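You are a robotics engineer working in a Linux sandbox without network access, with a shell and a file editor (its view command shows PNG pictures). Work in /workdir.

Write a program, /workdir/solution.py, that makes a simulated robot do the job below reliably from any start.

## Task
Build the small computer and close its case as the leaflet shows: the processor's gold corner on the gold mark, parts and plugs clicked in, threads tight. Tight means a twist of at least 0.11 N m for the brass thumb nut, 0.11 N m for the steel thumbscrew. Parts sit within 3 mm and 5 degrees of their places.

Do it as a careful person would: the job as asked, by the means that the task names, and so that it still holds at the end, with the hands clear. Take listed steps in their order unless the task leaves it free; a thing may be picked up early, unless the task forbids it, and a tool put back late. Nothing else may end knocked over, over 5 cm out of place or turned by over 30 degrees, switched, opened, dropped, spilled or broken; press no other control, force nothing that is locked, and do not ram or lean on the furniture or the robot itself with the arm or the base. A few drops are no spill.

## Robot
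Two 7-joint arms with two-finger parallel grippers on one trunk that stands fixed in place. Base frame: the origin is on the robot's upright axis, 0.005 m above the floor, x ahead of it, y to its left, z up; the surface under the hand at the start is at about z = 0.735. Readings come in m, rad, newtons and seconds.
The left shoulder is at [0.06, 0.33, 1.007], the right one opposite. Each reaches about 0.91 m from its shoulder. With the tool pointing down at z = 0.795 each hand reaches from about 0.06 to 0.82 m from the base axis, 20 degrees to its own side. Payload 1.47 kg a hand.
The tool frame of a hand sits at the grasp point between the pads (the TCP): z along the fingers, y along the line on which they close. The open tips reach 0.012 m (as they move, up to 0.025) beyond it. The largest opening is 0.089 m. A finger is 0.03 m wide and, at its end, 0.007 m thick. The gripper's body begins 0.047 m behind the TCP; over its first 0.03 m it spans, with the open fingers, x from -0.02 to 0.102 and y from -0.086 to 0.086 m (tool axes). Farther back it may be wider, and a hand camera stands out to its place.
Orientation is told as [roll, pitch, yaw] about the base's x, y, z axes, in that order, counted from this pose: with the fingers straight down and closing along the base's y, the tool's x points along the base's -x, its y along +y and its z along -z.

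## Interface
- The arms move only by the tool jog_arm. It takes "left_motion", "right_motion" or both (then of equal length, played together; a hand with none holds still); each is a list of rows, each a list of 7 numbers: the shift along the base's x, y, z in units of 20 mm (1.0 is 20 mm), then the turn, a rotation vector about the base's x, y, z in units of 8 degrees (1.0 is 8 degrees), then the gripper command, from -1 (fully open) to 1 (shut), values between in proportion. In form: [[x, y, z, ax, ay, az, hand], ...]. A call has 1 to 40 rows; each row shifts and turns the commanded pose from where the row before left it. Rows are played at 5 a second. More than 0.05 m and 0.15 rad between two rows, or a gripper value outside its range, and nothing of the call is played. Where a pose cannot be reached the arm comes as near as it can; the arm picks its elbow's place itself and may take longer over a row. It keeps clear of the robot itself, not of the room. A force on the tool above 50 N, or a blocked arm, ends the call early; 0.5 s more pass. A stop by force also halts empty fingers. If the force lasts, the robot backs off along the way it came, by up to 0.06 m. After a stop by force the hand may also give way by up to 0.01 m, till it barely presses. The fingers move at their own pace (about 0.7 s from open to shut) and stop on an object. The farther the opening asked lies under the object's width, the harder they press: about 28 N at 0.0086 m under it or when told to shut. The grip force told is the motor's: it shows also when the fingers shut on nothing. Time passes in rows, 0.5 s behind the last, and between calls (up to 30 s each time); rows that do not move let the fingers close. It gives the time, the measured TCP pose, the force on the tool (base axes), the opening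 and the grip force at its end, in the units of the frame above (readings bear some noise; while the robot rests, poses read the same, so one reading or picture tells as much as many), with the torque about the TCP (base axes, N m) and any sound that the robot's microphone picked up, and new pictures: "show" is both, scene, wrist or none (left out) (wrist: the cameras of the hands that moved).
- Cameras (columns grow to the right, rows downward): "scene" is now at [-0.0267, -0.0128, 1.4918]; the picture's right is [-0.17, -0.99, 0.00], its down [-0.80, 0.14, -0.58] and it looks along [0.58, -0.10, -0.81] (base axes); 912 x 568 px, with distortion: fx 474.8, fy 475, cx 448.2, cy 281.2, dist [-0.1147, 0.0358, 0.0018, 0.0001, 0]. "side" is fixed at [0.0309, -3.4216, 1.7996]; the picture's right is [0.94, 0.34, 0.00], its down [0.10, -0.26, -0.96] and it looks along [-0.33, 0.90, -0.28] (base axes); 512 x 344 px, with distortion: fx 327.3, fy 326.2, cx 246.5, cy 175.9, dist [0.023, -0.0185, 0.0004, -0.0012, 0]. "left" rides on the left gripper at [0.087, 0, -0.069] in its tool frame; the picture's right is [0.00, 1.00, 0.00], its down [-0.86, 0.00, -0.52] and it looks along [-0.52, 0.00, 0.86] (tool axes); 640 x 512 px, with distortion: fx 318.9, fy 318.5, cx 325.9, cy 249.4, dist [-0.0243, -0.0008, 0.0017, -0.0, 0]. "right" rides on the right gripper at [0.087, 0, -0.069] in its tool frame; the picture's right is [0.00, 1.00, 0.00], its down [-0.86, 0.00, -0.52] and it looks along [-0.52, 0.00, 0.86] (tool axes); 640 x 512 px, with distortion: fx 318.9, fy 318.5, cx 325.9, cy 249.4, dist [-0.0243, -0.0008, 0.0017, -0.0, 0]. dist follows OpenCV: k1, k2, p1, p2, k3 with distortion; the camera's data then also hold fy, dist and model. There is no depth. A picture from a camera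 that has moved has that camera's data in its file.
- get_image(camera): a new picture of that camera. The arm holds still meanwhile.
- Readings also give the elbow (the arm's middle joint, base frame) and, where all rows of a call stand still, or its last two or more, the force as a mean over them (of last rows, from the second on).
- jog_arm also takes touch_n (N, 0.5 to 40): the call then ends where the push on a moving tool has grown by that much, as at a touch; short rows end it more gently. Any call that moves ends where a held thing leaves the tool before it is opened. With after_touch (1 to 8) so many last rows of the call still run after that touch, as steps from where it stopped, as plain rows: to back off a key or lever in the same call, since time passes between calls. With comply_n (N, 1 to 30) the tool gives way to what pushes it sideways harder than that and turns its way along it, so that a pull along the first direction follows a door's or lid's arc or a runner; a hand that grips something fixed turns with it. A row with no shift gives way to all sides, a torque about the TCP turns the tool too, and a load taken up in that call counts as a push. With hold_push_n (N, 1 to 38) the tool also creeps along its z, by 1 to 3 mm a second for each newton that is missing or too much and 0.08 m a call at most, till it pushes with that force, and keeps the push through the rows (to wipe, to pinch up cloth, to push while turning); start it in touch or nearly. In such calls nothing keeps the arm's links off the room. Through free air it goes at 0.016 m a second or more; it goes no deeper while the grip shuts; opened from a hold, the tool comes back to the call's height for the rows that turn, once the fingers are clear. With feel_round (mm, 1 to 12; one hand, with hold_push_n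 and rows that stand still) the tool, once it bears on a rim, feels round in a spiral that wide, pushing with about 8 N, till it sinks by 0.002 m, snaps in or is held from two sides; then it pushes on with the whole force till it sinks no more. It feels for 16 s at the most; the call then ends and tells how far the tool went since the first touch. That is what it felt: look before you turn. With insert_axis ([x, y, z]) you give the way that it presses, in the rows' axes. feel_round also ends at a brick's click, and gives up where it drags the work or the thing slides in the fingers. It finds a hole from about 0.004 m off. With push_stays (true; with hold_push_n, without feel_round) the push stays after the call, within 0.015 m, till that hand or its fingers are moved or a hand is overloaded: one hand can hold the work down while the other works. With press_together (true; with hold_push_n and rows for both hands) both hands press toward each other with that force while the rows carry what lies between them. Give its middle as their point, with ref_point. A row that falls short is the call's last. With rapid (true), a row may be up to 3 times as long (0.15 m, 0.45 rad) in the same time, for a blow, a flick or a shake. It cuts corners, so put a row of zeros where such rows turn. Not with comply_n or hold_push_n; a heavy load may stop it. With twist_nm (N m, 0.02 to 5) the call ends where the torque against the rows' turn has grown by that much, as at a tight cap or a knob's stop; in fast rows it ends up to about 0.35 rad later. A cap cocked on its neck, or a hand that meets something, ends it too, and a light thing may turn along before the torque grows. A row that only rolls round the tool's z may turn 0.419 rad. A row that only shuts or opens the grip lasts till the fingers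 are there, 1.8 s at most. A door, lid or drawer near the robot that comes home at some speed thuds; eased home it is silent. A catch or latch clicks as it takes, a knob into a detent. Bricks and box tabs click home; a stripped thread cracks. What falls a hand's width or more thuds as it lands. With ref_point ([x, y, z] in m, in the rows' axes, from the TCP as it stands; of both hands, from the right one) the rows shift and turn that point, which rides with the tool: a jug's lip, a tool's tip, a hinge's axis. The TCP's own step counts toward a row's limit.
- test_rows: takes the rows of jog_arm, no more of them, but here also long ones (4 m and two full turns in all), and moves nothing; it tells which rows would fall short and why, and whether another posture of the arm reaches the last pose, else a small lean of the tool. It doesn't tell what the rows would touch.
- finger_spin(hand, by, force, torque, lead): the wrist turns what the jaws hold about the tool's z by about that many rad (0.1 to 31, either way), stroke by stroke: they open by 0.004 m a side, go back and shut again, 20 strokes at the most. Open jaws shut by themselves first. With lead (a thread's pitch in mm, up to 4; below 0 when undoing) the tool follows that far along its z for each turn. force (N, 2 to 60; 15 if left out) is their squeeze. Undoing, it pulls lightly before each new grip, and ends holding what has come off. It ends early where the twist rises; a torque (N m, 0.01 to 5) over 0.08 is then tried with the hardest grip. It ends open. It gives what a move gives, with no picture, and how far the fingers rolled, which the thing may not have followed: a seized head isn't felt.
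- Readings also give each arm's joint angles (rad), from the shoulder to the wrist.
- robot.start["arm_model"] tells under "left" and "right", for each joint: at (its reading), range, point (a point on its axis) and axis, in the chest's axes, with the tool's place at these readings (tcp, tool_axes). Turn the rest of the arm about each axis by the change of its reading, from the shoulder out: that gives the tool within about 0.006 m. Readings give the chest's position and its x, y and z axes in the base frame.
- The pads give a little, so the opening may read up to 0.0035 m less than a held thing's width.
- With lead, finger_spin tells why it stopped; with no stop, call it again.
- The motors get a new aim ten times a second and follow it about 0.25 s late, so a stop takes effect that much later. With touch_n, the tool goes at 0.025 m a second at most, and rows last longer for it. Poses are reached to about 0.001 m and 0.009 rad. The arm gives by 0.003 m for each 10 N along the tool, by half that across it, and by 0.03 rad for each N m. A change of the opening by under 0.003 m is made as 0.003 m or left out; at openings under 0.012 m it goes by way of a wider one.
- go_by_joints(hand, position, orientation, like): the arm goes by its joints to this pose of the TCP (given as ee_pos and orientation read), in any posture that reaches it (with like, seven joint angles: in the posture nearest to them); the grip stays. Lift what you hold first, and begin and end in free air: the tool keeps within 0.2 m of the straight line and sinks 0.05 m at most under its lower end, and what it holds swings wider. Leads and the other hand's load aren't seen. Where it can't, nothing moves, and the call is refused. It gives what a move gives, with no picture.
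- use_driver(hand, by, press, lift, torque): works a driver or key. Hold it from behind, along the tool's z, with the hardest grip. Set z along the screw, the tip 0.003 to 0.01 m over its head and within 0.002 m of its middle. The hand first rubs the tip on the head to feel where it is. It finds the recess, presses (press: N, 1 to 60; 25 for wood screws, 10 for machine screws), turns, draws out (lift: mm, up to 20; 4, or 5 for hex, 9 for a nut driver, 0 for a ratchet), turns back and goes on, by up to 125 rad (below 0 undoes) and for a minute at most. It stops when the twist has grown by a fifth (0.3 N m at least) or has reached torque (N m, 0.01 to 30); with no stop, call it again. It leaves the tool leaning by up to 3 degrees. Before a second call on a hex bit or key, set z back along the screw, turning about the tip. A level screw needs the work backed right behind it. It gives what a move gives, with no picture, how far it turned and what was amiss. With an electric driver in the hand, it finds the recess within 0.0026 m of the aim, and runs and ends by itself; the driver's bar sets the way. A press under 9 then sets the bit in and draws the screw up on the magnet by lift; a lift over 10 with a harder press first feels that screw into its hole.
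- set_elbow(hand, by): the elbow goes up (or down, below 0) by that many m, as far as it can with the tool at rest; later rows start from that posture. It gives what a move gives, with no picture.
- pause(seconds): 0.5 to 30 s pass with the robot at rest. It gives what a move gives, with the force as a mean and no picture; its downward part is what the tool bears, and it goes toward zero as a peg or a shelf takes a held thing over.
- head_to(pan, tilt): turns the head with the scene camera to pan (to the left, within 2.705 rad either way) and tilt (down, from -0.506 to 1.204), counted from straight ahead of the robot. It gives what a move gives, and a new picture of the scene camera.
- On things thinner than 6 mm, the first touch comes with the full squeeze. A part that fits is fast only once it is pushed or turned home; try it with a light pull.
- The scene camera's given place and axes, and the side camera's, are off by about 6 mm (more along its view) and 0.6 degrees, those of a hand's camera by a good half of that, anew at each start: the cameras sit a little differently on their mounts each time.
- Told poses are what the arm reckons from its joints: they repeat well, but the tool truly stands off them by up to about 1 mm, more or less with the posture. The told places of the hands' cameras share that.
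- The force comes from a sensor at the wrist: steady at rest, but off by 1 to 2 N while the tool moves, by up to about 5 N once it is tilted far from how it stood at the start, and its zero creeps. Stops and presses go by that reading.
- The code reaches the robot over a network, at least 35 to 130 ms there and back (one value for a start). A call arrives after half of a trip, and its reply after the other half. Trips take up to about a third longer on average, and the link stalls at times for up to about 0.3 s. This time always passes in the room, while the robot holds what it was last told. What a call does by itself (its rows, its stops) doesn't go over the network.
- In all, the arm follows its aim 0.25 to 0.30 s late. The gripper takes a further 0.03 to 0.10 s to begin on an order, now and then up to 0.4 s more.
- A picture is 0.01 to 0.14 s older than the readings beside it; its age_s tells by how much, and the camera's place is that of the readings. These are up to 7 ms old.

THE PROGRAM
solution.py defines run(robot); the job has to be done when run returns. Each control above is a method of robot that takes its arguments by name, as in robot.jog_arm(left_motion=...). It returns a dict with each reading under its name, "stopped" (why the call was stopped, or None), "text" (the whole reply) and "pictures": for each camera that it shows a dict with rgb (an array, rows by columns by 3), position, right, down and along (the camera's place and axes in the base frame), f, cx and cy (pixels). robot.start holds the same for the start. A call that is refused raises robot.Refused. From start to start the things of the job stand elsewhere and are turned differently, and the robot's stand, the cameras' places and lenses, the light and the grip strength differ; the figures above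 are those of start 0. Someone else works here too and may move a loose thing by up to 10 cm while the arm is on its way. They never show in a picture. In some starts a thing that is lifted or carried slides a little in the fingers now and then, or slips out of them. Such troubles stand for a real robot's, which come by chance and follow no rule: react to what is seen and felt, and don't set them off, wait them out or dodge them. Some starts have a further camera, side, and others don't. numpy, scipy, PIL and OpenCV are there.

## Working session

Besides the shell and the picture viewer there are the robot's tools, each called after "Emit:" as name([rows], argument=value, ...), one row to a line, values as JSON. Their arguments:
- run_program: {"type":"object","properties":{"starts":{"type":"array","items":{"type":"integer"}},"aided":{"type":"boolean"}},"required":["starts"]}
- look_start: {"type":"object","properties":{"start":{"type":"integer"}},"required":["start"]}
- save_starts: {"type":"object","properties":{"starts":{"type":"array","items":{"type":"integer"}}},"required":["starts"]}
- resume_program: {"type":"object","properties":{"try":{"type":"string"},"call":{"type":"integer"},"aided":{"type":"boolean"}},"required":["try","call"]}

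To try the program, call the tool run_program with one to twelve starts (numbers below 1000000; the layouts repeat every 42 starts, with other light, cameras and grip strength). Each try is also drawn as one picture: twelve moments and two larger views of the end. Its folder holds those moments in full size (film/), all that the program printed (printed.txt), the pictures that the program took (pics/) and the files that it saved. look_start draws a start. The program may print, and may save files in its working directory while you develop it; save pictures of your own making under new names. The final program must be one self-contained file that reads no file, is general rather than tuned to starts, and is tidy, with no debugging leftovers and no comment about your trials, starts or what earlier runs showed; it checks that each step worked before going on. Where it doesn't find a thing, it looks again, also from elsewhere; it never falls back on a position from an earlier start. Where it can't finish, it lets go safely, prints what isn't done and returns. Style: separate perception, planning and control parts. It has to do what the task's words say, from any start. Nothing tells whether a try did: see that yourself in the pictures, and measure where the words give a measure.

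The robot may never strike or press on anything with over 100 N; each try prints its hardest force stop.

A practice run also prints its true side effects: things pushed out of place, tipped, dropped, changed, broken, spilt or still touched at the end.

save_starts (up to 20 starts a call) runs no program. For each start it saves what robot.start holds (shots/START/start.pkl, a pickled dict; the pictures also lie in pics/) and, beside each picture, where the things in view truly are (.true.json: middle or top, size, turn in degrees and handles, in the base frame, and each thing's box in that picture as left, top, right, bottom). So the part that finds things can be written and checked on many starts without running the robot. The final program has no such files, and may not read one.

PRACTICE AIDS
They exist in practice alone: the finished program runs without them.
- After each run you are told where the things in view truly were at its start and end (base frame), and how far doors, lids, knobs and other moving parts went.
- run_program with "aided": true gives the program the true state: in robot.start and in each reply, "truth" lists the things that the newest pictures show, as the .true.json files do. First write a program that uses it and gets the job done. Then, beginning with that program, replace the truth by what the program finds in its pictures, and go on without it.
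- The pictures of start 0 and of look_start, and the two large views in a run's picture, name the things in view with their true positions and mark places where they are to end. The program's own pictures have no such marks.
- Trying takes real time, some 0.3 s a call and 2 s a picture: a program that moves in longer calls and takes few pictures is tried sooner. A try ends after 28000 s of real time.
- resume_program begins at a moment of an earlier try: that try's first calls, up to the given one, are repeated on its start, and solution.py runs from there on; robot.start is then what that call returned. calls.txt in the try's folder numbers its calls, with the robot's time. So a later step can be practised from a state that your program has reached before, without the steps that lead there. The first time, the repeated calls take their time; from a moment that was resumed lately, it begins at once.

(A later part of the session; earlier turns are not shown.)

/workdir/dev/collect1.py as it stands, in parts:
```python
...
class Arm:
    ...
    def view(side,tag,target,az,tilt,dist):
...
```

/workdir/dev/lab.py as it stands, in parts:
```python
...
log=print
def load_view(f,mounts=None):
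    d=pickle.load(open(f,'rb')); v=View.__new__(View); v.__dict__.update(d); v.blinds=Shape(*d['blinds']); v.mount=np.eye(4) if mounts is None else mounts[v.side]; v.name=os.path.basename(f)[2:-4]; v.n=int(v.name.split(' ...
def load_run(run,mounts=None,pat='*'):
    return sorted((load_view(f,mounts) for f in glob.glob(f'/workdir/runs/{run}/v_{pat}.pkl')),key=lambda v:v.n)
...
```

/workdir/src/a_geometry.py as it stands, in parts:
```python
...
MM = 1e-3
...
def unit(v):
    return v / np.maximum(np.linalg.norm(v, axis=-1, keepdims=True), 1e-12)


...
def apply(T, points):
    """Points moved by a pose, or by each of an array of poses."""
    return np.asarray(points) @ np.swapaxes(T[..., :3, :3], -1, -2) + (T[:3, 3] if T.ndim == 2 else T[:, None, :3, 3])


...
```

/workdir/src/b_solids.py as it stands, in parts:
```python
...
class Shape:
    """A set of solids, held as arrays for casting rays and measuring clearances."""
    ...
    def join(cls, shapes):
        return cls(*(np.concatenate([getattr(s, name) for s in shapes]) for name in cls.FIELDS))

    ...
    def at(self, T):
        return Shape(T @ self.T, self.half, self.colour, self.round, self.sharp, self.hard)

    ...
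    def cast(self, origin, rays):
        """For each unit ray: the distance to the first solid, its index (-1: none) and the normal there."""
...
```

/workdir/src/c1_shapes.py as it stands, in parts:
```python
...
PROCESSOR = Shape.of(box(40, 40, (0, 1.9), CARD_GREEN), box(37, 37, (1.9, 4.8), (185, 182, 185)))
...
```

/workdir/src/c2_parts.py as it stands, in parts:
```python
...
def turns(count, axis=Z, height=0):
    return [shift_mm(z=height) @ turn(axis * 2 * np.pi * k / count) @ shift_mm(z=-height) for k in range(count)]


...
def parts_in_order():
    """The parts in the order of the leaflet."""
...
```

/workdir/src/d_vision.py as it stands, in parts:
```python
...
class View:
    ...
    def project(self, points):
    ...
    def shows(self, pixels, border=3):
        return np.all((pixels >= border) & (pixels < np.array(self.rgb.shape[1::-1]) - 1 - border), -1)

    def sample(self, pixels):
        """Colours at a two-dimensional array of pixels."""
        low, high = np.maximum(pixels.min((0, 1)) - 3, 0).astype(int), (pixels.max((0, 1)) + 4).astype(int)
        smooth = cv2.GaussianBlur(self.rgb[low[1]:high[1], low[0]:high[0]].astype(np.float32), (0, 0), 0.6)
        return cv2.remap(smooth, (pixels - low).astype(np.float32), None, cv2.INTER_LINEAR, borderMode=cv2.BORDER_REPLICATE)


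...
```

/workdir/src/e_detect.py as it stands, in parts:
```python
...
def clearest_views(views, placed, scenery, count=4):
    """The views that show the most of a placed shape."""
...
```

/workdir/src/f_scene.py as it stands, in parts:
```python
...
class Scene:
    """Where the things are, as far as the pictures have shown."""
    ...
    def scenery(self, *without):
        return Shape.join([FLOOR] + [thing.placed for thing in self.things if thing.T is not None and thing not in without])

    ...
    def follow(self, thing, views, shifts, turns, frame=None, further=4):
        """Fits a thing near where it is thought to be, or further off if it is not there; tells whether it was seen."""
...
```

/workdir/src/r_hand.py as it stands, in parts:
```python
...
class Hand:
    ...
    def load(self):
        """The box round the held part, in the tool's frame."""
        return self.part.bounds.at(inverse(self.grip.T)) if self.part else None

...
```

```bash
cd /workdir && for s in 1 8; do grep -B2 -A2 "left the tool" runs/017_start$s/log.txt | cut -c1-170; echo; done; sed -n '/PART processor/,/set aside/p' runs/017_start8/log.txt | cut -c1-150 | head -60
```

```text
  over seat [ 1.09  0.76 10.27 -0.29 -1.1   0.39]
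      #80 t=124.2 R jog  p [523.  -54.1 794.9] err [-0.5 -0.  -0. ] F [-0.2  0.1  0. ] w 37.5  
      #81 t=126.0 R jog {'touch_n': 3} p [523.4 -53.1 792. ] err [-0.1  1.   5.3] F [ 0.1 -0.5  1.6] w 0.0 stopped in row 6 (right hand): the held thing left the tool 
FAILED <run_path>.Failed: it slipped out of the fingers
      #82 t=128.7 L go_  p [ 399.8  339.7 1130. ] err [-0.2 -0.3  0. ] F [0.4 0.  0.4] w 0.0  
      #83 t=129.8 R jog  p [522.6 -53.  839.3] err [-0.8  0.1 -2.7] F [-0.1  0.   0.1] w 0.0 stopped in row 2 (right hand): the held thing left the tool 
FAILED <run_path>.Failed: the right hand was stopped on its way
      #84 t=130.6 R jog  p [522.4 -53.1 849.2] err [-0.2 -0.1 -0.1] F [-0.3  0.5  0.1] w 0.0  

      #82 t=174.7 R jog  p [650.1  42.7 848. ] err [ 0.2 -0.  -0.3] F [ 0.   0.  -1.1] w 37.6  
  set aside [ 477.2 -207.   765.5  180.     0.    90. ]
      #83 t=177.0 R go_  p [645.3  12.9 867.2] err [155.3 179.9 -27.7] F [ 0.9 -1.   0.7] w 0.0 stopped (right hand): the held thing left the tool 
      #84 t=182.4 R jog  p [ 487.8 -164.9  892.7] err [-2.2  2.1 -2.2] F [ 0.2  0.2 -0.3] w 0.0  
      #85 t=183.5 R go_  p [ 477.5 -207.5  830.3] err [ 0.3 -0.5 -0.2] F [-0.2  0.1 -0.4] w 0.0  
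--
      #163 t=342.4 L jog  p [521.6 371.2 805.8] err [-0.2 -0.3 -0.4] F [0.3 0.4 0.2] w 0.8  
FAILED <run_path>.Failed: it slipped out of the fingers
      #164 t=342.8 L jog  p [521.7 371.2 806.3] err [ -0.1  -0.3 -39.9] F [ 0.   0.6 -0.1] w 0.0 stopped in row 1 (left hand): the held thing left the tool 
FAILED <run_path>.Failed: the left hand was stopped on its way
      #165 t=343.8 L jog  p [521.1 371.3 846.3] err [-0.6  0.1  0. ] F [0.  0.4 0.3] w 0.0  

PART processor cpu 0
  pick right 1 cost 0.04 width 38.0 open 55.9 [ 489.6  136.2  780.5 -180.     0.   -13.5]
      #3 t=8.5 R jog  p [ 399.6 -430.4 1130.5] err [-0.4 -0.4  0.5] F [ 0.1  0.1 -0.4] w 55.9  
      #4 t=11.6 R go_  p [489.9 135.2 835.3] err [ 0.3 -1.  -0.2] F [-0.1 -0.1 -0.3] w 55.9  
    follow tray near 0.57 far 0.57 c 0.78 n 383 moved [ 0.35 -0.37 -0.    0.   -0.    0.14]
    follow processor near 0.51 far 0.59 c 0.76 n 252 moved [ 0.13 -0.17  0.12  0.01  0.02 -0.1 ]
      #6 t=13.5 R jog  p [489.4 136.  816.1] err [-0.4  0.3  0.4] F [ 0.1  0.  -0.1] w 55.9  
      #7 t=16.1 R jog {'touch_n': 6} p [489.7 135.9 780.4] err [-0.1  0.1 -0.3] F [-0.1  0.3  0. ] w 55.9  
      #8 t=17.3 R jog  p [489.8 136.1 781.4] err [-0.   0.3  0.7] F [-0.3  0.   0.8] w 37.6  
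      #9 t=19.3 R jog {'touch_n': 14} p [489.4 135.4 810.7] err [-0.4 -0.4  0. ] F [-0.1 -0.1 -0.9] w 37.6  
  seat cost 0.02 open 55.9 [ 649.3   43.3  787.1 -180.     0.1  -14. ]
      #10 t=20.4 R go_  p [489.3 135.5 881.6] err [0.  0.  0.6] F [-0.4 -0.1 -0.4] w 37.6  
      #11 t=21.8 R go_  p [649.4  43.2 848.1] err [ 0.1 -0.1 -0.2] F [ 0.1 -0.4 -0.7] w 37.6  
      #12 t=23.0 R jog  p [649.   43.1 798.1] err [-0.3 -0.2 -0.2] F [-0.1  0.  -0.5] w 37.6  
      #13 t=24.4 L jog  p [ 399.7  339.9 1129.5] err [-0.3 -0.1 -0.5] F [0.5 0.3 0.3] w 0.0  
      #14 t=27.0 L go_  p [ 523.8   74.2 1212.4] err [ 0.4 -0.1 -0.6] F [ 0.5  0.1 -0.2] w 0.0  
      #15 t=29.2 L go_  p [ 442.2  165.6 1081.3] err [ 0.1  0.2 -0.5] F [0.1 0.8 0.1] w 0.0  
      #16 t=31.1 L go_  p [421.2  68.4 913.1] err [-0.4 -0.2 -0.5] F [0.  0.6 0.4] w 0.0  
      #17 t=32.2 L go_  p [507.1  64.9 862. ] err [0.1 0.5 0.2] F [-0.2  0.6  0.5] w 0.0  
  watch 
    anchor 0.62 1785 [ 0.45 -0.75 -0.05  0.3  -0.12 -0.09] 0.63 1384 [ 0.86 -0.56  0.77  0.04 -0.03  0.06]
    follow processor near 0.65 far 0.65 c 0.78 n 398 moved [-0.15  0.2  -0.21  0.03 -0.13 -0.06]
  over seat [-0.61  0.79 11.22 -0.05  0.27  0.06]
      #20 t=34.2 R jog  p [650.1  43.  792.2] err [ 0.4 -0.1  0.1] F [-0.1  0.2 -0.4] w 37.6  
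      #21 t=35.9 R jog {'touch_n': 3} p [650.2  43.  789. ] err [ 0.5 -0.1  5.2] F [-0.2  0.2  0.5] w 37.6 stopped in row 6 (right hand): TOUCH 
  down? [ 0.39 -0.03  2.13 -0.05  0.27  0.06]
      #22 t=42.0 R jog  p [648.8  43.1 789.1] err [0.1 0.6 3.4] F [-0.2  0.4  3.7] w 37.6  
  wiggled 0.6 [-0.86 -0.25  2.23  0.01 -0.01  0.12] [-0.06  0.06 -0.01]
      #23 t=43.2 R jog  p [648.8  43.1 789.1] err [0. 0. 0.] F [0.5 0.1 0.2] w 37.6  
      #24 t=49.2 R jog  p [648.8  42.9 789.1] err [0.1 0.4 3.3] F [-0.8 -0.6  4.4] w 37.6  
  wiggled 1.2 [-0.84 -0.49  2.23 -0.1   0.04  0.06] [-0.06  0.05  0.  ]
      #25 t=50.4 R jog  p [648.8  42.9 789.1] err [0. 0. 0.] F [0.5 0.1 0.4] w 37.6  
      #26 t=56.4 R jog  p [648.8  43.2 789.1] err [0.1 0.7 3.3] F [-0.6  0.5  4.1] w 37.6  
  wiggled 1.8 [-0.91 -0.15  2.23  0.01  0.04  0.06] [-0.07  0.05 -0.01]
      #27 t=57.6 R jog  p [648.8  43.2 789.1] err [0. 0. 0.] F [0.4 0.1 0.2] w 37.6  
      #28 t=63.6 R jog  p [648.8  42.9 789.1] err [0.1 0.4 3.3] F [-2.1 -1.4  5.3] w 37.6  
  wiggled 2.6 [-0.84 -0.49  2.23 -0.1   0.04  0.06] [-0.13  0.12  0.  ]
      #29 t=64.8 R jog  p [648.8  42.9 789.1] err [0. 0. 0.] F [0.5 0.3 0.2] w 37.6  
      #30 t=66.0 R jog  p [649.4  42.6 797.8] err [-0.3 -0.5 -0.3] F [ 0.   0.  -0.7] w 37.6  
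FAILED <run_path>.Failed: the processor did not go into its seat
      #31 t=67.2 R jog {'touch_n': 14} p [649.4  43.  808.6] err [-0.2 -0.1  0.5] F [ 0.1 -0.1 -0.7] w 37.6  
  seat cost 0.02 open 55.9 [649.7  43.1 786.8 180.   -0.  -14.1]
      #32 t=68.8 L go_  p [420.4  68.3 913.3] err [-0.5 -0.3 -0. ] F [-0.3  0.6  0.5] w 0.0  
      #33 t=70.8 L go_  p [ 441.7  165.7 1082.1] err [-0.2  0.2  0.3] F [-0.1  1.   0.5] w 0.0  
      #34 t=73.0 L go_  p [ 522.9   73.5 1210.6] err [ 0.2 -0.   0.8] F [ 0.6 -0.4  0.5] w 0.0  
      #35 t=75.1 L go_  p [ 399.2  340.9 1130.5] err [-0.8  0.9  0.5] F [0.2 0.3 1.1] w 0.0  
      #36 t=76.1 R jog  p [649.8  43.4 847.9] err [ 0.1  0.2 -0.2] F [ 0.  -0.2 -1.1] w 37.6  
      #37 t=77.0 R go_  p [649.6  42.6 848.3] err [-0.1 -0.5  0.2] F [ 0.  -0.3 -0.7] w 37.6  
      #38 t=78.2 R jog  p [649.3  43.5 798.2] err [-0.4  0.4  0.2] F [-0.2 -0.1 -0.9] w 37.6  
      #39 t=80.8 L go_  p [ 522.8   73.3 1210.2] err [ 0.1  0.5 -0.5] F [0.4 0.3 0.3] w 0.0  
      #40 t=83.0 L go_  p [ 441.6  166.6 1081.6] err [-0.4  0.4 -0.5] F [0.1 1.  0.2] w 0.0  
      #41 t=84.9 L go_  p [420.6  69.  913.3] err [-0.1  0.2 -0.2] F [-0.1  1.2  0.7] w 0.0  
      #42 t=86.0 L go_  p [507.1  64.8 861.9] err [-0.   0.2 -0.2] F [0.1 1.  0.1] w 0.0  
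  watch 
    anchor 0.63 1784 [ 0.24 -0.57  0.03  0.31 -0.18 -0.07] 0.63 1387 [ 0.39  0.06 -0.17  0.01  0.2   0.17]
    follow processor near 0.55 far 0.56 c 0.80 n 398 moved [ 0.32  0.07 -0.04  0.45 -0.01 -0.03]
  over seat [ 0.17  0.9  11.17  0.45  0.11  0.09]
      #45 t=88.0 R jog  p [649.3  43.4 791.8] err [-0.2  0.2 -0.2] F [ 0.1  0.  -0.3] w 37.6  
      #46 t=89.7 R jog {'touch_n': 3} p [649.5  43.7 788.9] err [-0.1  0.5  4.9] F [0.3 0.2 0.1] w 37.6 stopped in row 6 (right hand): TOUCH 
  down? [-0.19  0.41  2.07 -0.07  0.05  0.03]
```

```bash
cd /workdir && grep -B12 "#163 t=342.4" runs/017_start8/log.txt | cut -c1-150; grep -n "follow processor\|over seat" runs/017_start8/log.txt | head -8 | cut -c1-130;  grep -B5 "#82 t=174.7" runs/017_start8/log.txt | cut -c1-150; cat src/e_detect.py | sed -n 1,110p
```

```text
PART rear thumb nut cpu 11
  pick left 5 cost 7.39 width 8.0 open 25.9 [ 522.1  372.4  766.4 -180.    -7.3 -143.6]
      #154 t=327.0 L jog  p [648.3  42.8 859.1] err [-0.4  0.7 -0.5] F [0.4 0.5 0.4] w 69.6  
      #155 t=328.2 L jog  p [648.4  42.8 859.7] err [-0.3  0.7  0.1] F [0.2 0.7 0.3] w 26.0  
      #156 t=334.0 L go_  p [527.8 376.7 821.4] err [0.1 0.2 0.4] F [0.4 0.8 0.2] w 26.0  
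    follow rear thumb nut near 0.84 far 0.84 c 0.79 n 142 moved [-0.32 -0.89 -0.17  0.   -0.   -0.37]
      #158 t=334.9 L jog  p [525.6 374.2 800.5] err [ 0.2  0.1 -0.5] F [0.3 0.3 0.9] w 26.0  
      #159 t=337.5 L jog {'touch_n': 6} p [521.8 370.9 766.9] err [-0.  -0.6  0.7] F [ 0.9 -0.1  2.7] w 26.0  
      #160 t=338.7 L jog  p [521.9 371.2 767. ] err [ 0.1 -0.3  0.8] F [-0.4  0.6  4.2] w 8.4  
      #161 t=340.7 L jog {'touch_n': 14} p [522.  371.2 796. ] err [ 0.2 -0.3 -0.2] F [ 0.6  0.4 -0.1] w 8.4  
    follow rear thumb nut near 0.77 far 0.81 c 0.43 n 169 moved [-1.65 -0.2   2.71  0.04  1.61  0.08]
  hand over 3 cost 7.34 + 0.45 [639.2 217.7 830.3 179.9 -51.7 -89.9] [639.4 169.4 852.9 179.9 -51.7  90.1]
      #163 t=342.4 L jog  p [521.6 371.2 805.8] err [-0.2 -0.3 -0.4] F [0.3 0.4 0.2] w 0.8  
9:    follow processor near 0.51 far 0.59 c 0.76 n 252 moved [ 0.13 -0.17  0.12  0.01  0.02 -0.1 ]
25:    follow processor near 0.65 far 0.65 c 0.78 n 398 moved [-0.15  0.2  -0.21  0.03 -0.13 -0.06]
26:  over seat [-0.61  0.79 11.22 -0.05  0.27  0.06]
59:    follow processor near 0.55 far 0.56 c 0.80 n 398 moved [ 0.32  0.07 -0.04  0.45 -0.01 -0.03]
60:  over seat [ 0.17  0.9  11.17  0.45  0.11  0.09]
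93:    follow processor near 0.61 far 0.61 c 0.78 n 396 moved [-0.3  -0.26  0.3  -0.36  0.18  0.1 ]
94:  over seat [-0.    0.51 11.   -0.82 -0.02 -0.05]
158:  over seat [-0.8  -0.78 21.22 -0.08 -0.4  -0.02]
    ~~~~~~~~~~^^^^^^^^^^^^^^^^^^
  File "solution.py", line 2081, in lower
    raise Failed(f"the {part.name} did not go into its seat")
<run_path>.Failed: the processor did not go into its seat

      #82 t=174.7 R jog  p [650.1  42.7 848. ] err [ 0.2 -0.  -0.3] F [ 0.   0.  -1.1] w 37.6  
def likeness(rgb, colour):
    """How well pixels agree with a colour (0 to 1), allowing for shade and a colour cast."""
    apart = np.log((np.asarray(rgb, np.float32) + 15) / (np.asarray(colour, np.float32) + 15))
    shade = apart @ LUMA
    leeway = (0.04 + 0.4 * np.var(np.log(np.add(colour, 15)), -1)).astype(np.float32)
    return np.exp(-((apart * apart) @ LUMA - shade * shade) / leeway - ((shade + 0.15) / 0.75) ** 2)


def kinship(rgb, shape):
    """How much more pixels look like a shape than like the bench."""
    return np.max([likeness(rgb, colour) for colour in np.unique(shape.colour[shape.hard], axis=0)], 0) - likeness(rgb, BENCH_BLUE)


def colour_agreement(placed, views, scenery):
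    """How well the pictures show a placed shape's colours where it should be in sight."""
    random = np.random.default_rng(0)
    volume = np.prod(placed.half + MM, 1)
    solids = random.choice(len(placed), 80, p=volume / volume.sum())
    points = placed.centre[solids] + np.einsum("nij,nj->ni", placed.R[solids], placed.half[solids] * random.uniform(-0.8, 0.8, (80, 3)))
    agreement = [np.zeros(1)]
    for view in views:
        index, pixels = Shape.join([placed, scenery, view.blinds]).cast(view.eye, unit(points - view.eye))[1], view.project(points)
        seen = view.shows(pixels) & (index >= 0) & (index < len(placed))
        if seen.any():
            agreement.append(likeness(view.sample(pixels[None, seen])[0], placed.colour[index[seen]]))
    return np.concatenate(agreement).mean()


def clearest_views(views, placed, scenery, count=4):
    """The views that show the most of a placed shape."""
    corners = placed.bounds().corners()
    points = 0.6 * corners + 0.4 * corners.mean(0)

    def worth(view):
        depth = np.linalg.norm(points - view.eye, axis=1)
        free = Shape.join([scenery, view.blinds]).cast(view.eye, unit(points - view.eye))[0] > depth - 0.01
        return np.mean(free * view.shows(view.project(points)) / depth)

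    ranked = sorted(((worth(view), i) for i, view in enumerate(views)), reverse=True)
    return [views[i] for value, i in ranked[:count] if value > 0]


def colour_spots(shape, radius, grid, views, hiding, count):
    """The points of an even, level grid at which a round patch of a shape's colours stands out most from the bench."""
    total, weight = np.zeros((2, *grid.shape[:2]))
    for view in views:
        clear = np.ones(view.rgb.shape[:2], np.uint8)
        for corners in Shape.join([view.blinds, hiding]).corners().reshape(-1, 8, 3):
            if np.mean(apply(inverse(view.T), corners)[:, 2]) > 0.012:
                cv2.fillConvexPoly(clear, cv2.convexHull(view.project(corners).astype(np.int32)), 0)
        pixels = view.project(grid).astype(np.float32)
        seen = cv2.remap(cv2.erode(clear, np.ones((3, 3))), pixels, None, cv2.INTER_NEAREST) > 0
        rgb, steep = cv2.remap(view.rgb, pixels, None, cv2.INTER_LINEAR)[seen], unit(view.eye - grid[seen])[:, 2] ** 8
        total[seen] += steep * kinship(rgb, shape)
        weight[seen] += steep
    cells = radius / np.linalg.norm(grid[0, 1] - grid[0, 0])
    value, seen = total / (weight + 1e-6), (weight > 1e-4).astype(float)
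    around = ndimage.uniform_filter(value, int(6 * cells)) / (ndimage.uniform_filter(seen, int(6 * cells)) + 1e-6)
    score = ndimage.gaussian_filter((value - around) * seen, 0.6 * cells, mode="constant")
    is_peak = (score == ndimage.maximum_filter(score, int(3 * cells))) & (score > 0.05)
    log("  spots", [((p[:2] * 1e3).astype(int).tolist(), round(s, 2)) for s, p in sorted(zip(score[is_peak], grid[is_peak]), key=lambda a: -a[0])[:count]])  #DEV
    return grid[is_peak][np.argsort(-score[is_peak])[:count]]


def edge_field(rgb, shape, blur):
    """For each pixel: the doubled direction across the edge there, and the way toward a shape's colours."""
    logs = np.log(rgb.astype(np.float32) + 15)
    dx, dy = (cv2.Sobel(logs, cv2.CV_32F, *order, scale=1 / 8) for order in ((1, 0), (0, 1)))
    xx, yy, xy = (cv2.GaussianBlur(product @ LUMA, (0, 0), 0.6) for product in (dx * dx, dy * dy, dx * dy))
    energy = xx + yy + 0.06 ** 2
    directions = np.dstack([(xx - yy) / energy, 2 * xy / energy, *np.gradient(4 * kinship(rgb, shape))[::-1]]).astype(np.float32)
    return cv2.GaussianBlur(directions, (0, 0), blur) - cv2.GaussianBlur(directions, (0, 0), 4 * blur)


def sweep(shape, guess, reach, leeway, views, scenery):
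    """The best score and pose among all level shifts (up to reach) and turns (up to leeway degrees) of a shape."""
    placed = shape.at(guess)
    middle, radius = placed.bounds().centre[0], np.linalg.norm(placed.bounds().half[0, :2])
    chosen = clearest_views(views, placed, scenery, 4 if radius > 0.1 else 2)
    pixel = min((np.linalg.norm(view.eye - middle) / view.K[0, 0] for view in chosen), default=MM)
    step = max(1.5 * pixel, reach / 25, min(radius / 15, 0.003))
    ticks = np.linspace(-reach, reach, 1 + 2 * int(np.ceil(reach / step)))
    offsets, placed = np.array([(x, y, 0) for x in ticks for y in ticks]), placed[placed.radius > radius / 25]
    fields, best = [], (0.0, guess)
    for view in chosen:
        around = np.maximum(view.project(middle + Shape.CORNERS * (placed.bounds().radius[0] + reach + 5 * step)), 0).astype(int)
        window = np.s_[around[:, 1].min():around[:, 1].max() + 9, around[:, 0].min():around[:, 0].max() + 9]
        fields.append(np.zeros((*view.rgb.shape[:2], 4), np.float32))
        fields[-1][window] = edge_field(view.rgb[window], shape, 0.4 * step / pixel)
    for heading in np.arange(15 - leeway, leeway, 30) * DEG:
        turned = shift(*middle) @ turn(Z * heading) @ shift(*-middle)
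        edges = [Edges(view, placed.at(turned), scenery, 2 + 0.15 * radius / pixel) for view in chosen]
        edges = [(e, field) for e, field in zip(edges, fields) if len(e.points)]
        count = int(np.ceil(30 * DEG * radius / step / 1.2))
        for angle in ((np.arange(count) + 0.5) / count - 0.5) * 30 * DEG:
            further, score = shift(*middle) @ turn(Z * angle) @ shift(*-middle), np.zeros(len(offsets))
            for e, field in edges:
                pixels = e.view.project(offsets[:, None] + apply(further, e.points)).astype(np.float32)
                across = np.arctan2(e.normal[:, 1], e.normal[:, 0]) - angle
                expected = np.c_[e.weight * np.cos(2 * across), e.weight * np.sin(2 * across),
                                 e.inward * np.cos(across), e.inward * np.sin(across)].astype(np.float32)
                score += cv2.remap(field, pixels, None, cv2.INTER_LINEAR).reshape(len(offsets), -1) @ expected.ravel()
            score /= 20 + sum(e.weight.sum() for e, _ in edges)
            if score.max() > best[0]:
                best = score.max(), shift(*offsets[score.argmax()]) @ further @ turned @ guess
    return sweep(shape, best[1], 0.025, 15, views, scenery) if reach > 0.08 else best


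def fan_likeness(T, view, scenery):
    """How well a view shows the fan's four struts and its seven twisted blades where a pose has them."""
```

```bash
cd /workdir && cat dev/lab.py | head -50; ls runs/014_start6 | head -5; ls runs | tr '\n' ' '; python3 - <<'E'
import glob,re,collections,numpy as np
D=collections.defaultdict(list)
for f in glob.glob('/workdir/runs/01[4-7]_start*/log.txt'):
    L=open(f).read().split('\n')
    for a,b in zip(L,L[1:]):
        m=re.match(r'\s+follow (.*) near (\S+) far (\S+) c (\S+) n (\d+)',a)
        if m and 'RESULT' in b: D[m[1].split()[-1]].append((max(float(m[2]),float(m[3])),float(m[4]),int(m[5])))
for k,v in D.items(): print(k,' '.join('%.2f/%.2f'%x[:2] for x in sorted(v)[:9]),len(v))
E
```

```text
import glob,os,sys,pickle,time
os.makedirs('/tmp/t',exist_ok=True); os.chdir('/tmp/t')
for _f in sorted(glob.glob('/workdir/src/*.py'))+['/workdir/dev/devlog.py']: exec(compile(open(_f).read(),_f,'exec'))
os.chdir('/workdir'); sys.path.insert(0,'/workdir/dev')
from tools import mont
np.set_printoptions(precision=2,suppress=True,linewidth=200,legacy='1.25')
log=print
def load_view(f,mounts=None):
    d=pickle.load(open(f,'rb')); v=View.__new__(View); v.__dict__.update(d); v.blinds=Shape(*d['blinds']); v.mount=np.eye(4) if mounts is None else mounts[v.side]; v.name=os.path.basename(f)[2:-4]; v.n=int(v.name.split('_')[0]); return v
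def load_run(run,mounts=None,pat='*'):
    return sorted((load_view(f,mounts) for f in glob.glob(f'/workdir/runs/{run}/v_{pat}.pkl')),key=lambda v:v.n)
def gam(im,g=0.7): return (255*(im/255.)**g).astype(np.uint8)
def upright(v,im):
    d=v.T[2,:2] if v.T[2,2]>-0.95 else v.T[0,:2]
    if abs(d[1])>abs(d[0]): return np.ascontiguousarray(im if d[1]<0 else im[::-1,::-1])
    return np.ascontiguousarray(np.rot90(im,1 if d[0]>0 else -1))
def onz(v,uv,z):
    n=cv2.undistortPoints(np.array(uv,float).reshape(-1,1,2),v.K,v.dist).reshape(-1,2); r=np.c_[n,np.ones(len(n))]@v.T[:3,:3].T
    return v.eye+r*((z-v.eye[2])/r[:,2])[:,None]
def overlay(v,S,scenery,scale=3,g=0.7,crop=None,pad=8,size=None,dots=True):
    e=Edges(v,S,scenery,2.5)
    if not len(e.points): crop=crop or (0,0,640,512)
    x0,y0,x1,y1=crop or (*np.maximum(e.pixels.min(0)-pad,0).astype(int),*(e.pixels.max(0)+pad).astype(int))
    if size: scale=size/max(x1-x0,y1-y0)
    im=cv2.resize(gam(v.rgb[y0:y1,x0:x1,::-1],g),None,fx=scale,fy=scale,interpolation=cv2.INTER_CUBIC)
    if len(e.points) and dots:
        pl,st=peaks(e.response(3)); ok=(st*(abs(pl)<0.8)).max(1)>0.4
        for q,o in zip((e.pixels-(x0,y0)+.5)*scale-.5,ok): cv2.circle(im,tuple((q*8).astype(int)),7 if scale>1.5 else 3,(255,255,0) if o else (255,0,255),-1,cv2.LINE_8,3)
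    return upright(v,im)
cal.pkl
calls.txt
f_049_processor.pkl
f_049_processor_holder.pkl
f_061_processor.pkl
002_start8 003_start0 004_start0 004_start1 004_start2 005_start0 006_start0 006_start2 006_start5 006_start9 007_start9 008_start1 008_start10 008_start11 008_start3 008_start4 008_start6 008_start7 008_start8 009_start0 010_start0 011_start0 011_start1 012_start0 012_start1 012_start2 012_start3 013_start0 014_start0 014_start1 014_start6 014_start7 015_start0 015_start1 015_start5 015_start6 015_start8 016_start12 016_start13 016_start14 016_start15 016_start16 016_start17 016_start18 016_start19 016_start20 016_start21 017_start1 017_start14 017_start4 017_start5 017_start8 017_start9 processor 0.57/0.82 0.69/0.83 0.73/0.87 0.77/0.75 4
cooler 0.52/0.55 0.53/0.61 0.53/0.62 0.54/0.64 0.55/0.65 0.56/0.69 6
nut 0.72/0.31 0.83/0.38 0.87/0.35 0.87/0.42 0.90/0.54 0.92/0.52 0.93/0.39 0.93/0.49 0.94/0.35 12
sink 0.59/0.45 0.59/0.78 0.62/0.45 0.67/0.65 4
card 0.63/0.43 0.66/0.23 0.68/0.44 0.69/0.24 0.71/0.42 0.74/0.22 0.74/0.29 0.75/0.47 8
fan 0.64/0.66 0.64/0.66 0.64/0.76 0.65/0.80 0.65/0.80 0.66/0.70 0.67/0.72 0.69/0.53 0.69/0.74 16
plug 0.33/0.52 0.34/0.55 0.36/0.13 0.48/0.68 0.51/0.66 0.51/0.72 0.53/0.48 0.57/0.61 0.57/0.62 17
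cell 0.60/0.58 0.66/0.46 0.72/0.57 0.75/0.55 0.75/0.57 0.76/0.47 0.76/0.62 0.77/0.31 0.77/0.48 22
module 0.75/0.41 0.79/0.37 0.80/0.29 0.80/0.30 0.82/0.43 0.82/0.48 0.83/0.30 0.83/0.39 0.85/0.44 10
disk 0.58/0.72 0.64/0.67 0.65/0.86 0.79/0.79 0.80/0.58 0.82/0.69 6
hood 0.67/0.75 0.69/0.82 0.76/0.84 0.76/0.86 0.78/0.80 0.80/0.74 6
thumbscrew 0.69/0.92 0.73/0.67 0.76/0.83 0.81/0.77 0.82/0.72 0.83/0.54 0.86/0.58 7
```

```bash
cd /workdir && cat > /tmp/fp.py <<'E'
exec(open('/workdir/dev/lab.py').read())
import re,collections
D=collections.defaultdict(list)
note_fit=lambda *a:None
for run in ['016_start12','016_start15','016_start18','014_start6']:
    M,C=pickle.load(open(f'runs/{run}/cal.pkl','rb')); V=load_run(run,M,'*survey'); F=pickle.load(open(f'runs/{run}/found.pkl','rb'))
    S=Scene(parts_in_order())
    cv=[v for v in V if np.linalg.norm(v.eye-C[:3,3])<0.42]
    for p in S.parts[:-3]:
        for k in (0,4):
            for t,T in zip(S.things,F): t.T=T
            p.T=C@p.seat; p.home=None; out=[]
            log=lambda *a:out.append(a)
            seen=S.follow(p,cv[k:k+2],1,1); m=re.match(r'near (\S+) far (\S+) c (\S+)',out[0][2])
            D[p.name.split()[-1]].append((max(float(m[1]),float(m[2])),float(m[3]),seen))
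for k,v in D.items(): print(k,' '.join('%.2f/%.2f%s'%(*x[:2],'*'*int(x[2])) for x in sorted(v)[::-1][:8]))
E
OMP_NUM_THREADS=1 python3 /tmp/fp.py
```

```text
processor 0.99/0.65* 0.47/0.00* 0.45/0.87* 0.41/0.89* 0.36/0.86* 0.35/0.73* 0.34/0.77* 0.29/0.36*
cooler 0.23/0.19 0.23/0.18 0.23/0.15 0.20/0.20 0.18/0.14 0.17/0.19 0.17/0.18 0.17/0.16
nut 0.38/0.11 0.36/0.17* 0.34/0.12 0.34/0.09 0.33/0.09 0.32/0.14* 0.32/0.13 0.31/0.12
cell 0.72/0.02* 0.66/0.03* 0.62/0.05* 0.58/0.06* 0.47/0.04 0.46/0.03 0.46/0.00* 0.38/0.01
sink 0.25/0.25 0.25/0.18* 0.25/0.16* 0.25/0.16 0.24/0.26 0.23/0.27 0.22/0.22 0.21/0.30
module 0.66/0.10* 0.65/0.17* 0.57/0.15* 0.55/0.15* 0.54/0.08* 0.50/0.14* 0.49/0.19* 0.48/0.11*
card 0.33/0.31* 0.30/0.43* 0.29/0.42* 0.28/0.40* 0.25/0.29 0.22/0.32 0.22/0.14 0.21/0.43
fan 0.26/0.09 0.25/0.07 0.24/0.05 0.23/0.07 0.23/0.05 0.22/0.26 0.20/0.08 0.18/0.11
plug 0.59/0.39* 0.58/0.43* 0.55/0.56* 0.55/0.39* 0.54/0.58* 0.48/0.45* 0.48/0.26* 0.47/0.52*
disk 0.34/0.49* 0.30/0.43 0.28/0.54 0.27/0.45 0.27/0.44* 0.27/0.40 0.26/0.47 0.25/0.38
```

```bash
cd /workdir && python3 - <<'E'
import glob,re,collections,numpy as np
D=collections.defaultdict(list)
for f in glob.glob('/workdir/runs/01[4-7]_start*/log.txt'):
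    st=0
    for a in open(f):
        if a.startswith('  pick'): st=1
        if "touch_n': 6" in a or 'FAILED' in a or 'spots' in a: st=0
        m=re.match(r'\s+follow (.*) near (\S+) far (\S+) c (\S+) n (\d+)',a)
        if m and st: D[m[1].split()[-1]].append((max(float(m[2]),float(m[3])),float(m[4]),int(m[5])))
for k,v in D.items(): print(k,' '.join('%.2f/%.2f/%d'%x for x in sorted(v)[:7]),len(v))
E
sed -n 1,146p src/b_solids.py | grep -n "def \|^class" 
```

```text
tray 0.47/0.77/388 0.56/0.78/382 0.57/0.78/383 0.58/0.69/376 0.59/0.76/382 0.61/0.84/180 0.64/0.70/200 25
processor 0.40/0.69/266 0.49/0.71/252 0.56/0.68/265 0.57/0.78/260 0.59/0.76/252 0.76/0.92/270 0.76/0.95/266 9
cooler 0.52/0.70/364 0.56/0.64/383 0.61/0.47/384 0.64/0.66/285 0.64/0.72/344 0.65/0.69/353 6
nut 0.60/0.58/120 0.62/0.80/129 0.68/0.74/143 0.69/0.65/113 0.69/0.75/106 0.71/0.59/137 0.71/0.74/131 14
cell 0.65/0.68/47 0.75/0.68/50 0.78/0.81/26 0.79/0.82/19 0.80/0.52/43 0.81/0.74/18 0.81/0.88/17 25
sink 0.61/0.42/650 0.65/0.54/710 0.69/0.55/616 0.69/0.58/670 4
holder 0.11/0.34/859 0.31/0.35/687 0.31/0.39/697 0.31/0.42/692 0.32/0.36/689 0.32/0.38/693 0.32/0.39/689 56
module 0.44/0.49/134 0.52/0.48/183 0.53/0.49/134 0.53/0.50/184 0.53/0.50/185 0.53/0.52/134 0.53/0.62/140 24
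card 0.42/0.52/138 0.51/0.40/122 0.54/0.41/160 0.56/0.45/128 0.56/0.50/148 0.60/0.54/126 0.73/0.50/139 8
fan 0.67/0.49/370 0.68/0.75/356 0.71/0.75/356 0.73/0.90/66 0.77/0.89/56 0.77/0.95/66 0.78/0.92/59 17
plug 0.00/0.07/223 0.11/0.27/215 0.26/0.11/196 0.37/0.34/148 0.41/0.58/123 0.41/0.90/126 0.43/0.64/88 43
disk 0.54/0.88/92 0.56/0.90/90 0.57/0.88/98 0.58/0.77/87 0.59/0.85/83 0.60/0.78/220 0.60/0.88/136 21
hood 0.53/0.79/869 0.54/0.56/780 0.64/0.76/828 0.68/0.68/848 0.73/0.72/652 0.81/0.83/1059 0.90/0.82/958 8
thumbscrew 0.32/0.83/101 0.33/0.73/79 0.34/0.77/79 0.38/0.54/72 0.39/0.79/80 0.40/0.72/79 0.43/0.53/72 21
2:class Solid:
12:def span(middle, size):
16:def box(x, y, z, colour, **flags):
22:def rod(x, y, z, diameter, colour, **flags):
26:def well(x, y, z, wall, colour, **flags):
33:def moved(T, solids):
37:class Shape:
42:    def __init__(self, T, half, colour, is_round, sharp, hard):
47:    def of(cls, *groups):
51:    def join(cls, shapes):
54:    def __len__(self):
57:    def __getitem__(self, which):
60:    def at(self, T):
63:    def corners(self):
66:    def bounds(self):
71:    def distance(self, points):
76:    def cast(self, origin, rays):
107:    def outline(self, eye, spacing):
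130:    def clearance(self, other, enough=0.03):
140:        def extent(R, half, is_round):
```

```bash
cd /workdir && cat > /tmp/pv.py <<'E'
exec(open('/workdir/dev/lab.py').read())
ims=[]
for run in ['014_start0','014_start6','014_start7','017_start8','017_start1']:
    f=sorted(glob.glob(f'runs/{run}/f_*_processor.pkl'))[0]; d=pickle.load(open(f,'rb'))
    n,VT=d['views'][0]; v=load_view(glob.glob(f'runs/{run}/v_{n:03d}_*')[0]); v.told=VT
    g=np.dstack(np.broadcast_arrays(*np.ogrid[0.024:-0.024:-0.00025,0.024:-0.024:-0.00025],0.0048))
    ims.append(cv2.remap(v.rgb[...,::-1].copy(),v.project(apply(d['T'],g)).astype(np.float32),None,cv2.INTER_CUBIC))
cv2.imwrite('/tmp/m.png',np.hstack(ims))
E
python3 /tmp/pv.py; sed -n 110,128p src/e_detect.py
```

```text
    """How well a view shows the fan's four struts and its seven twisted blades where a pose has them."""
    eye = apply(inverse(T), view.eye) / MM - 30 * Z
    side = np.sign(eye[0])
    angle, radius = np.meshgrid(np.linspace(0, 2 * np.pi, 112, endpoint=False), np.arange(14.5, 27, 1.5))
    face = np.dstack([np.full_like(angle, 12.5 * side), radius * np.cos(angle), radius * np.sin(angle)])
    points = apply(T, (face + 30 * Z) * MM)
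    solid = Shape.join([FAN.at(T), scenery, view.blinds]).cast(view.eye, unit(points - view.eye).reshape(-1, 3))[1].reshape(angle.shape)
    seen = (solid > 0) & (solid < len(FAN)) & view.shows(view.project(points))
    x, y, z = (eye + np.multiply.outer((np.linspace(-9, 7.5, 12) - eye[0]) / (12.5 * side - eye[0]), face - eye)).transpose(3, 1, 2, 0)
    out = np.hypot(y, z) - 20
    clear = seen & (out.min(2) > -7) & (np.abs(face[..., 1:]).min(2) > 3.5)
    if clear.sum() < 50:
        return 0.0
    red, _, blue = np.log(view.sample(view.project(points)) + 15).transpose(2, 0, 1)
    struts = np.mean(((red - ndimage.uniform_filter1d(red, 16, axis=1, mode="wrap") - 0.3) * seen)[:, ::28]) * side
    swirl = np.unwrap(np.arctan2(z, y)) / DEG - 1.4 - (2.37 - 0.059 * out + 0.024 * x) * x + (1.11 + 0.168 * out) * out
    on_blade = np.any((np.diff(swirl // (360 / 7)) != 0) & (out[..., 1:] < 7.2), 2)[clear]
    tint = (blue - red)[clear] - (blue - red)[clear].mean()
    return unit(eye)[0] ** 2 * (struts + on_blade @ np.tanh(tint / (tint.std() + 0.01)) / seen.size)
```

View /tmp/m.png

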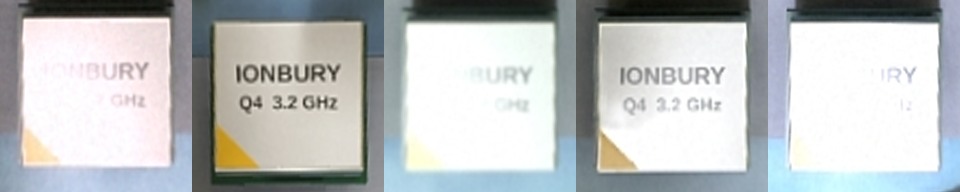

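```bash
cd /workdir && cat >> src/e_detect.py <<'E'


def gold_likeness(T, view, scenery):
    """How yellow a view is where a pose has the processor's gold corner."""
    points = apply(T, np.array([(-16, 16, 4.8), (-13, 16, 4.8), (-16, 13, 4.8)]) * MM)
    solid = Shape.join([PROCESSOR.at(T), scenery, view.blinds]).cast(view.eye, unit(points - view.eye))[1]
    if not np.all((solid == 1) & view.shows(view.project(points))):
        return 0.0
    red, green, blue = view.sample(view.project(points)[None]).mean((0, 1))
    return max(0, min(red, green) - blue) / np.linalg.norm(points[0] - view.eye)
E
cat > /tmp/pv.py <<'E'
exec(open('/workdir/dev/lab.py').read())
ims=[]
for d in sorted(glob.glob('runs/01[46]_*')+glob.glob('runs/008_*')):
    run=d[5:]
    try: M,C=pickle.load(open(f'runs/{run}/cal.pkl','rb')); V=load_run(run,M,'*survey'); F=pickle.load(open(f'known/{run.split("start")[1]}.pkl','rb'))[1]
    except Exception as e: continue
    if not V: continue
    S=Scene(parts_in_order())
    for t,T in zip(S.things,F): t.T=T
    p=S.parts[0]; sc=S.scenery(p)
    print(run,np.array([sum(gold_likeness(p.T@w,v,sc) for v in V) for w in turns(4)]).round(),end='; ')
    v=clearest_views(V,p.shape.at(C@p.seat),sc,1)[0]
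    g=np.dstack(np.broadcast_arrays(*np.ogrid[0.03:-0.03:-0.0005,0.03:-0.03:-0.0005],0.0))
    ims.append(cv2.remap(v.rgb[...,::-1].copy(),v.project(apply(C@p.seat,g)).astype(np.float32),None,cv2.INTER_CUBIC))
ims+=[ims[0]*0]*(-len(ims)%7)
cv2.imwrite('/tmp/m.png',np.vstack([np.hstack(ims[i:i+7]) for i in range(0,len(ims),7)]))
E
python3 /tmp/pv.py
```

```text
008_start1 [791.   0.   0.   1.]; 008_start10 [544. 252. 240. 186.]; 008_start11 [606. 166. 162. 186.]; 008_start3 [535.  83.  83.  46.]; 008_start4 [533. 112. 114.  33.]; 008_start6 [371.  84. 122. 134.]; 008_start7 [578.   0.   2.   0.]; 008_start8 [674. 101.  87. 101.]; 014_start0 [2491.   15.   35.   42.]; 014_start1 [2391.    5.    6.    0.]; 014_start6 [2452.   68.  108.  163.]; 014_start7 [2772.    3.    2.    0.]; 016_start12 [2367.    0.    0.    0.]; 016_start13 [2327.    0.    0.   11.]; 016_start14 [2975.  389.  540.  543.]; 016_start15 [2554.  834.  925.  682.]; 016_start16 [3174.  205.  233.  276.]; 016_start17 [2831.  276.  371.  322.]; 016_start18 [3161.  187.  223.  266.]; 016_start19 [2904.    0.    0.    0.]; 016_start20 [2362.   30.   48.   65.]; 016_start21 [3137. 1087. 1190.  726.]; 
```

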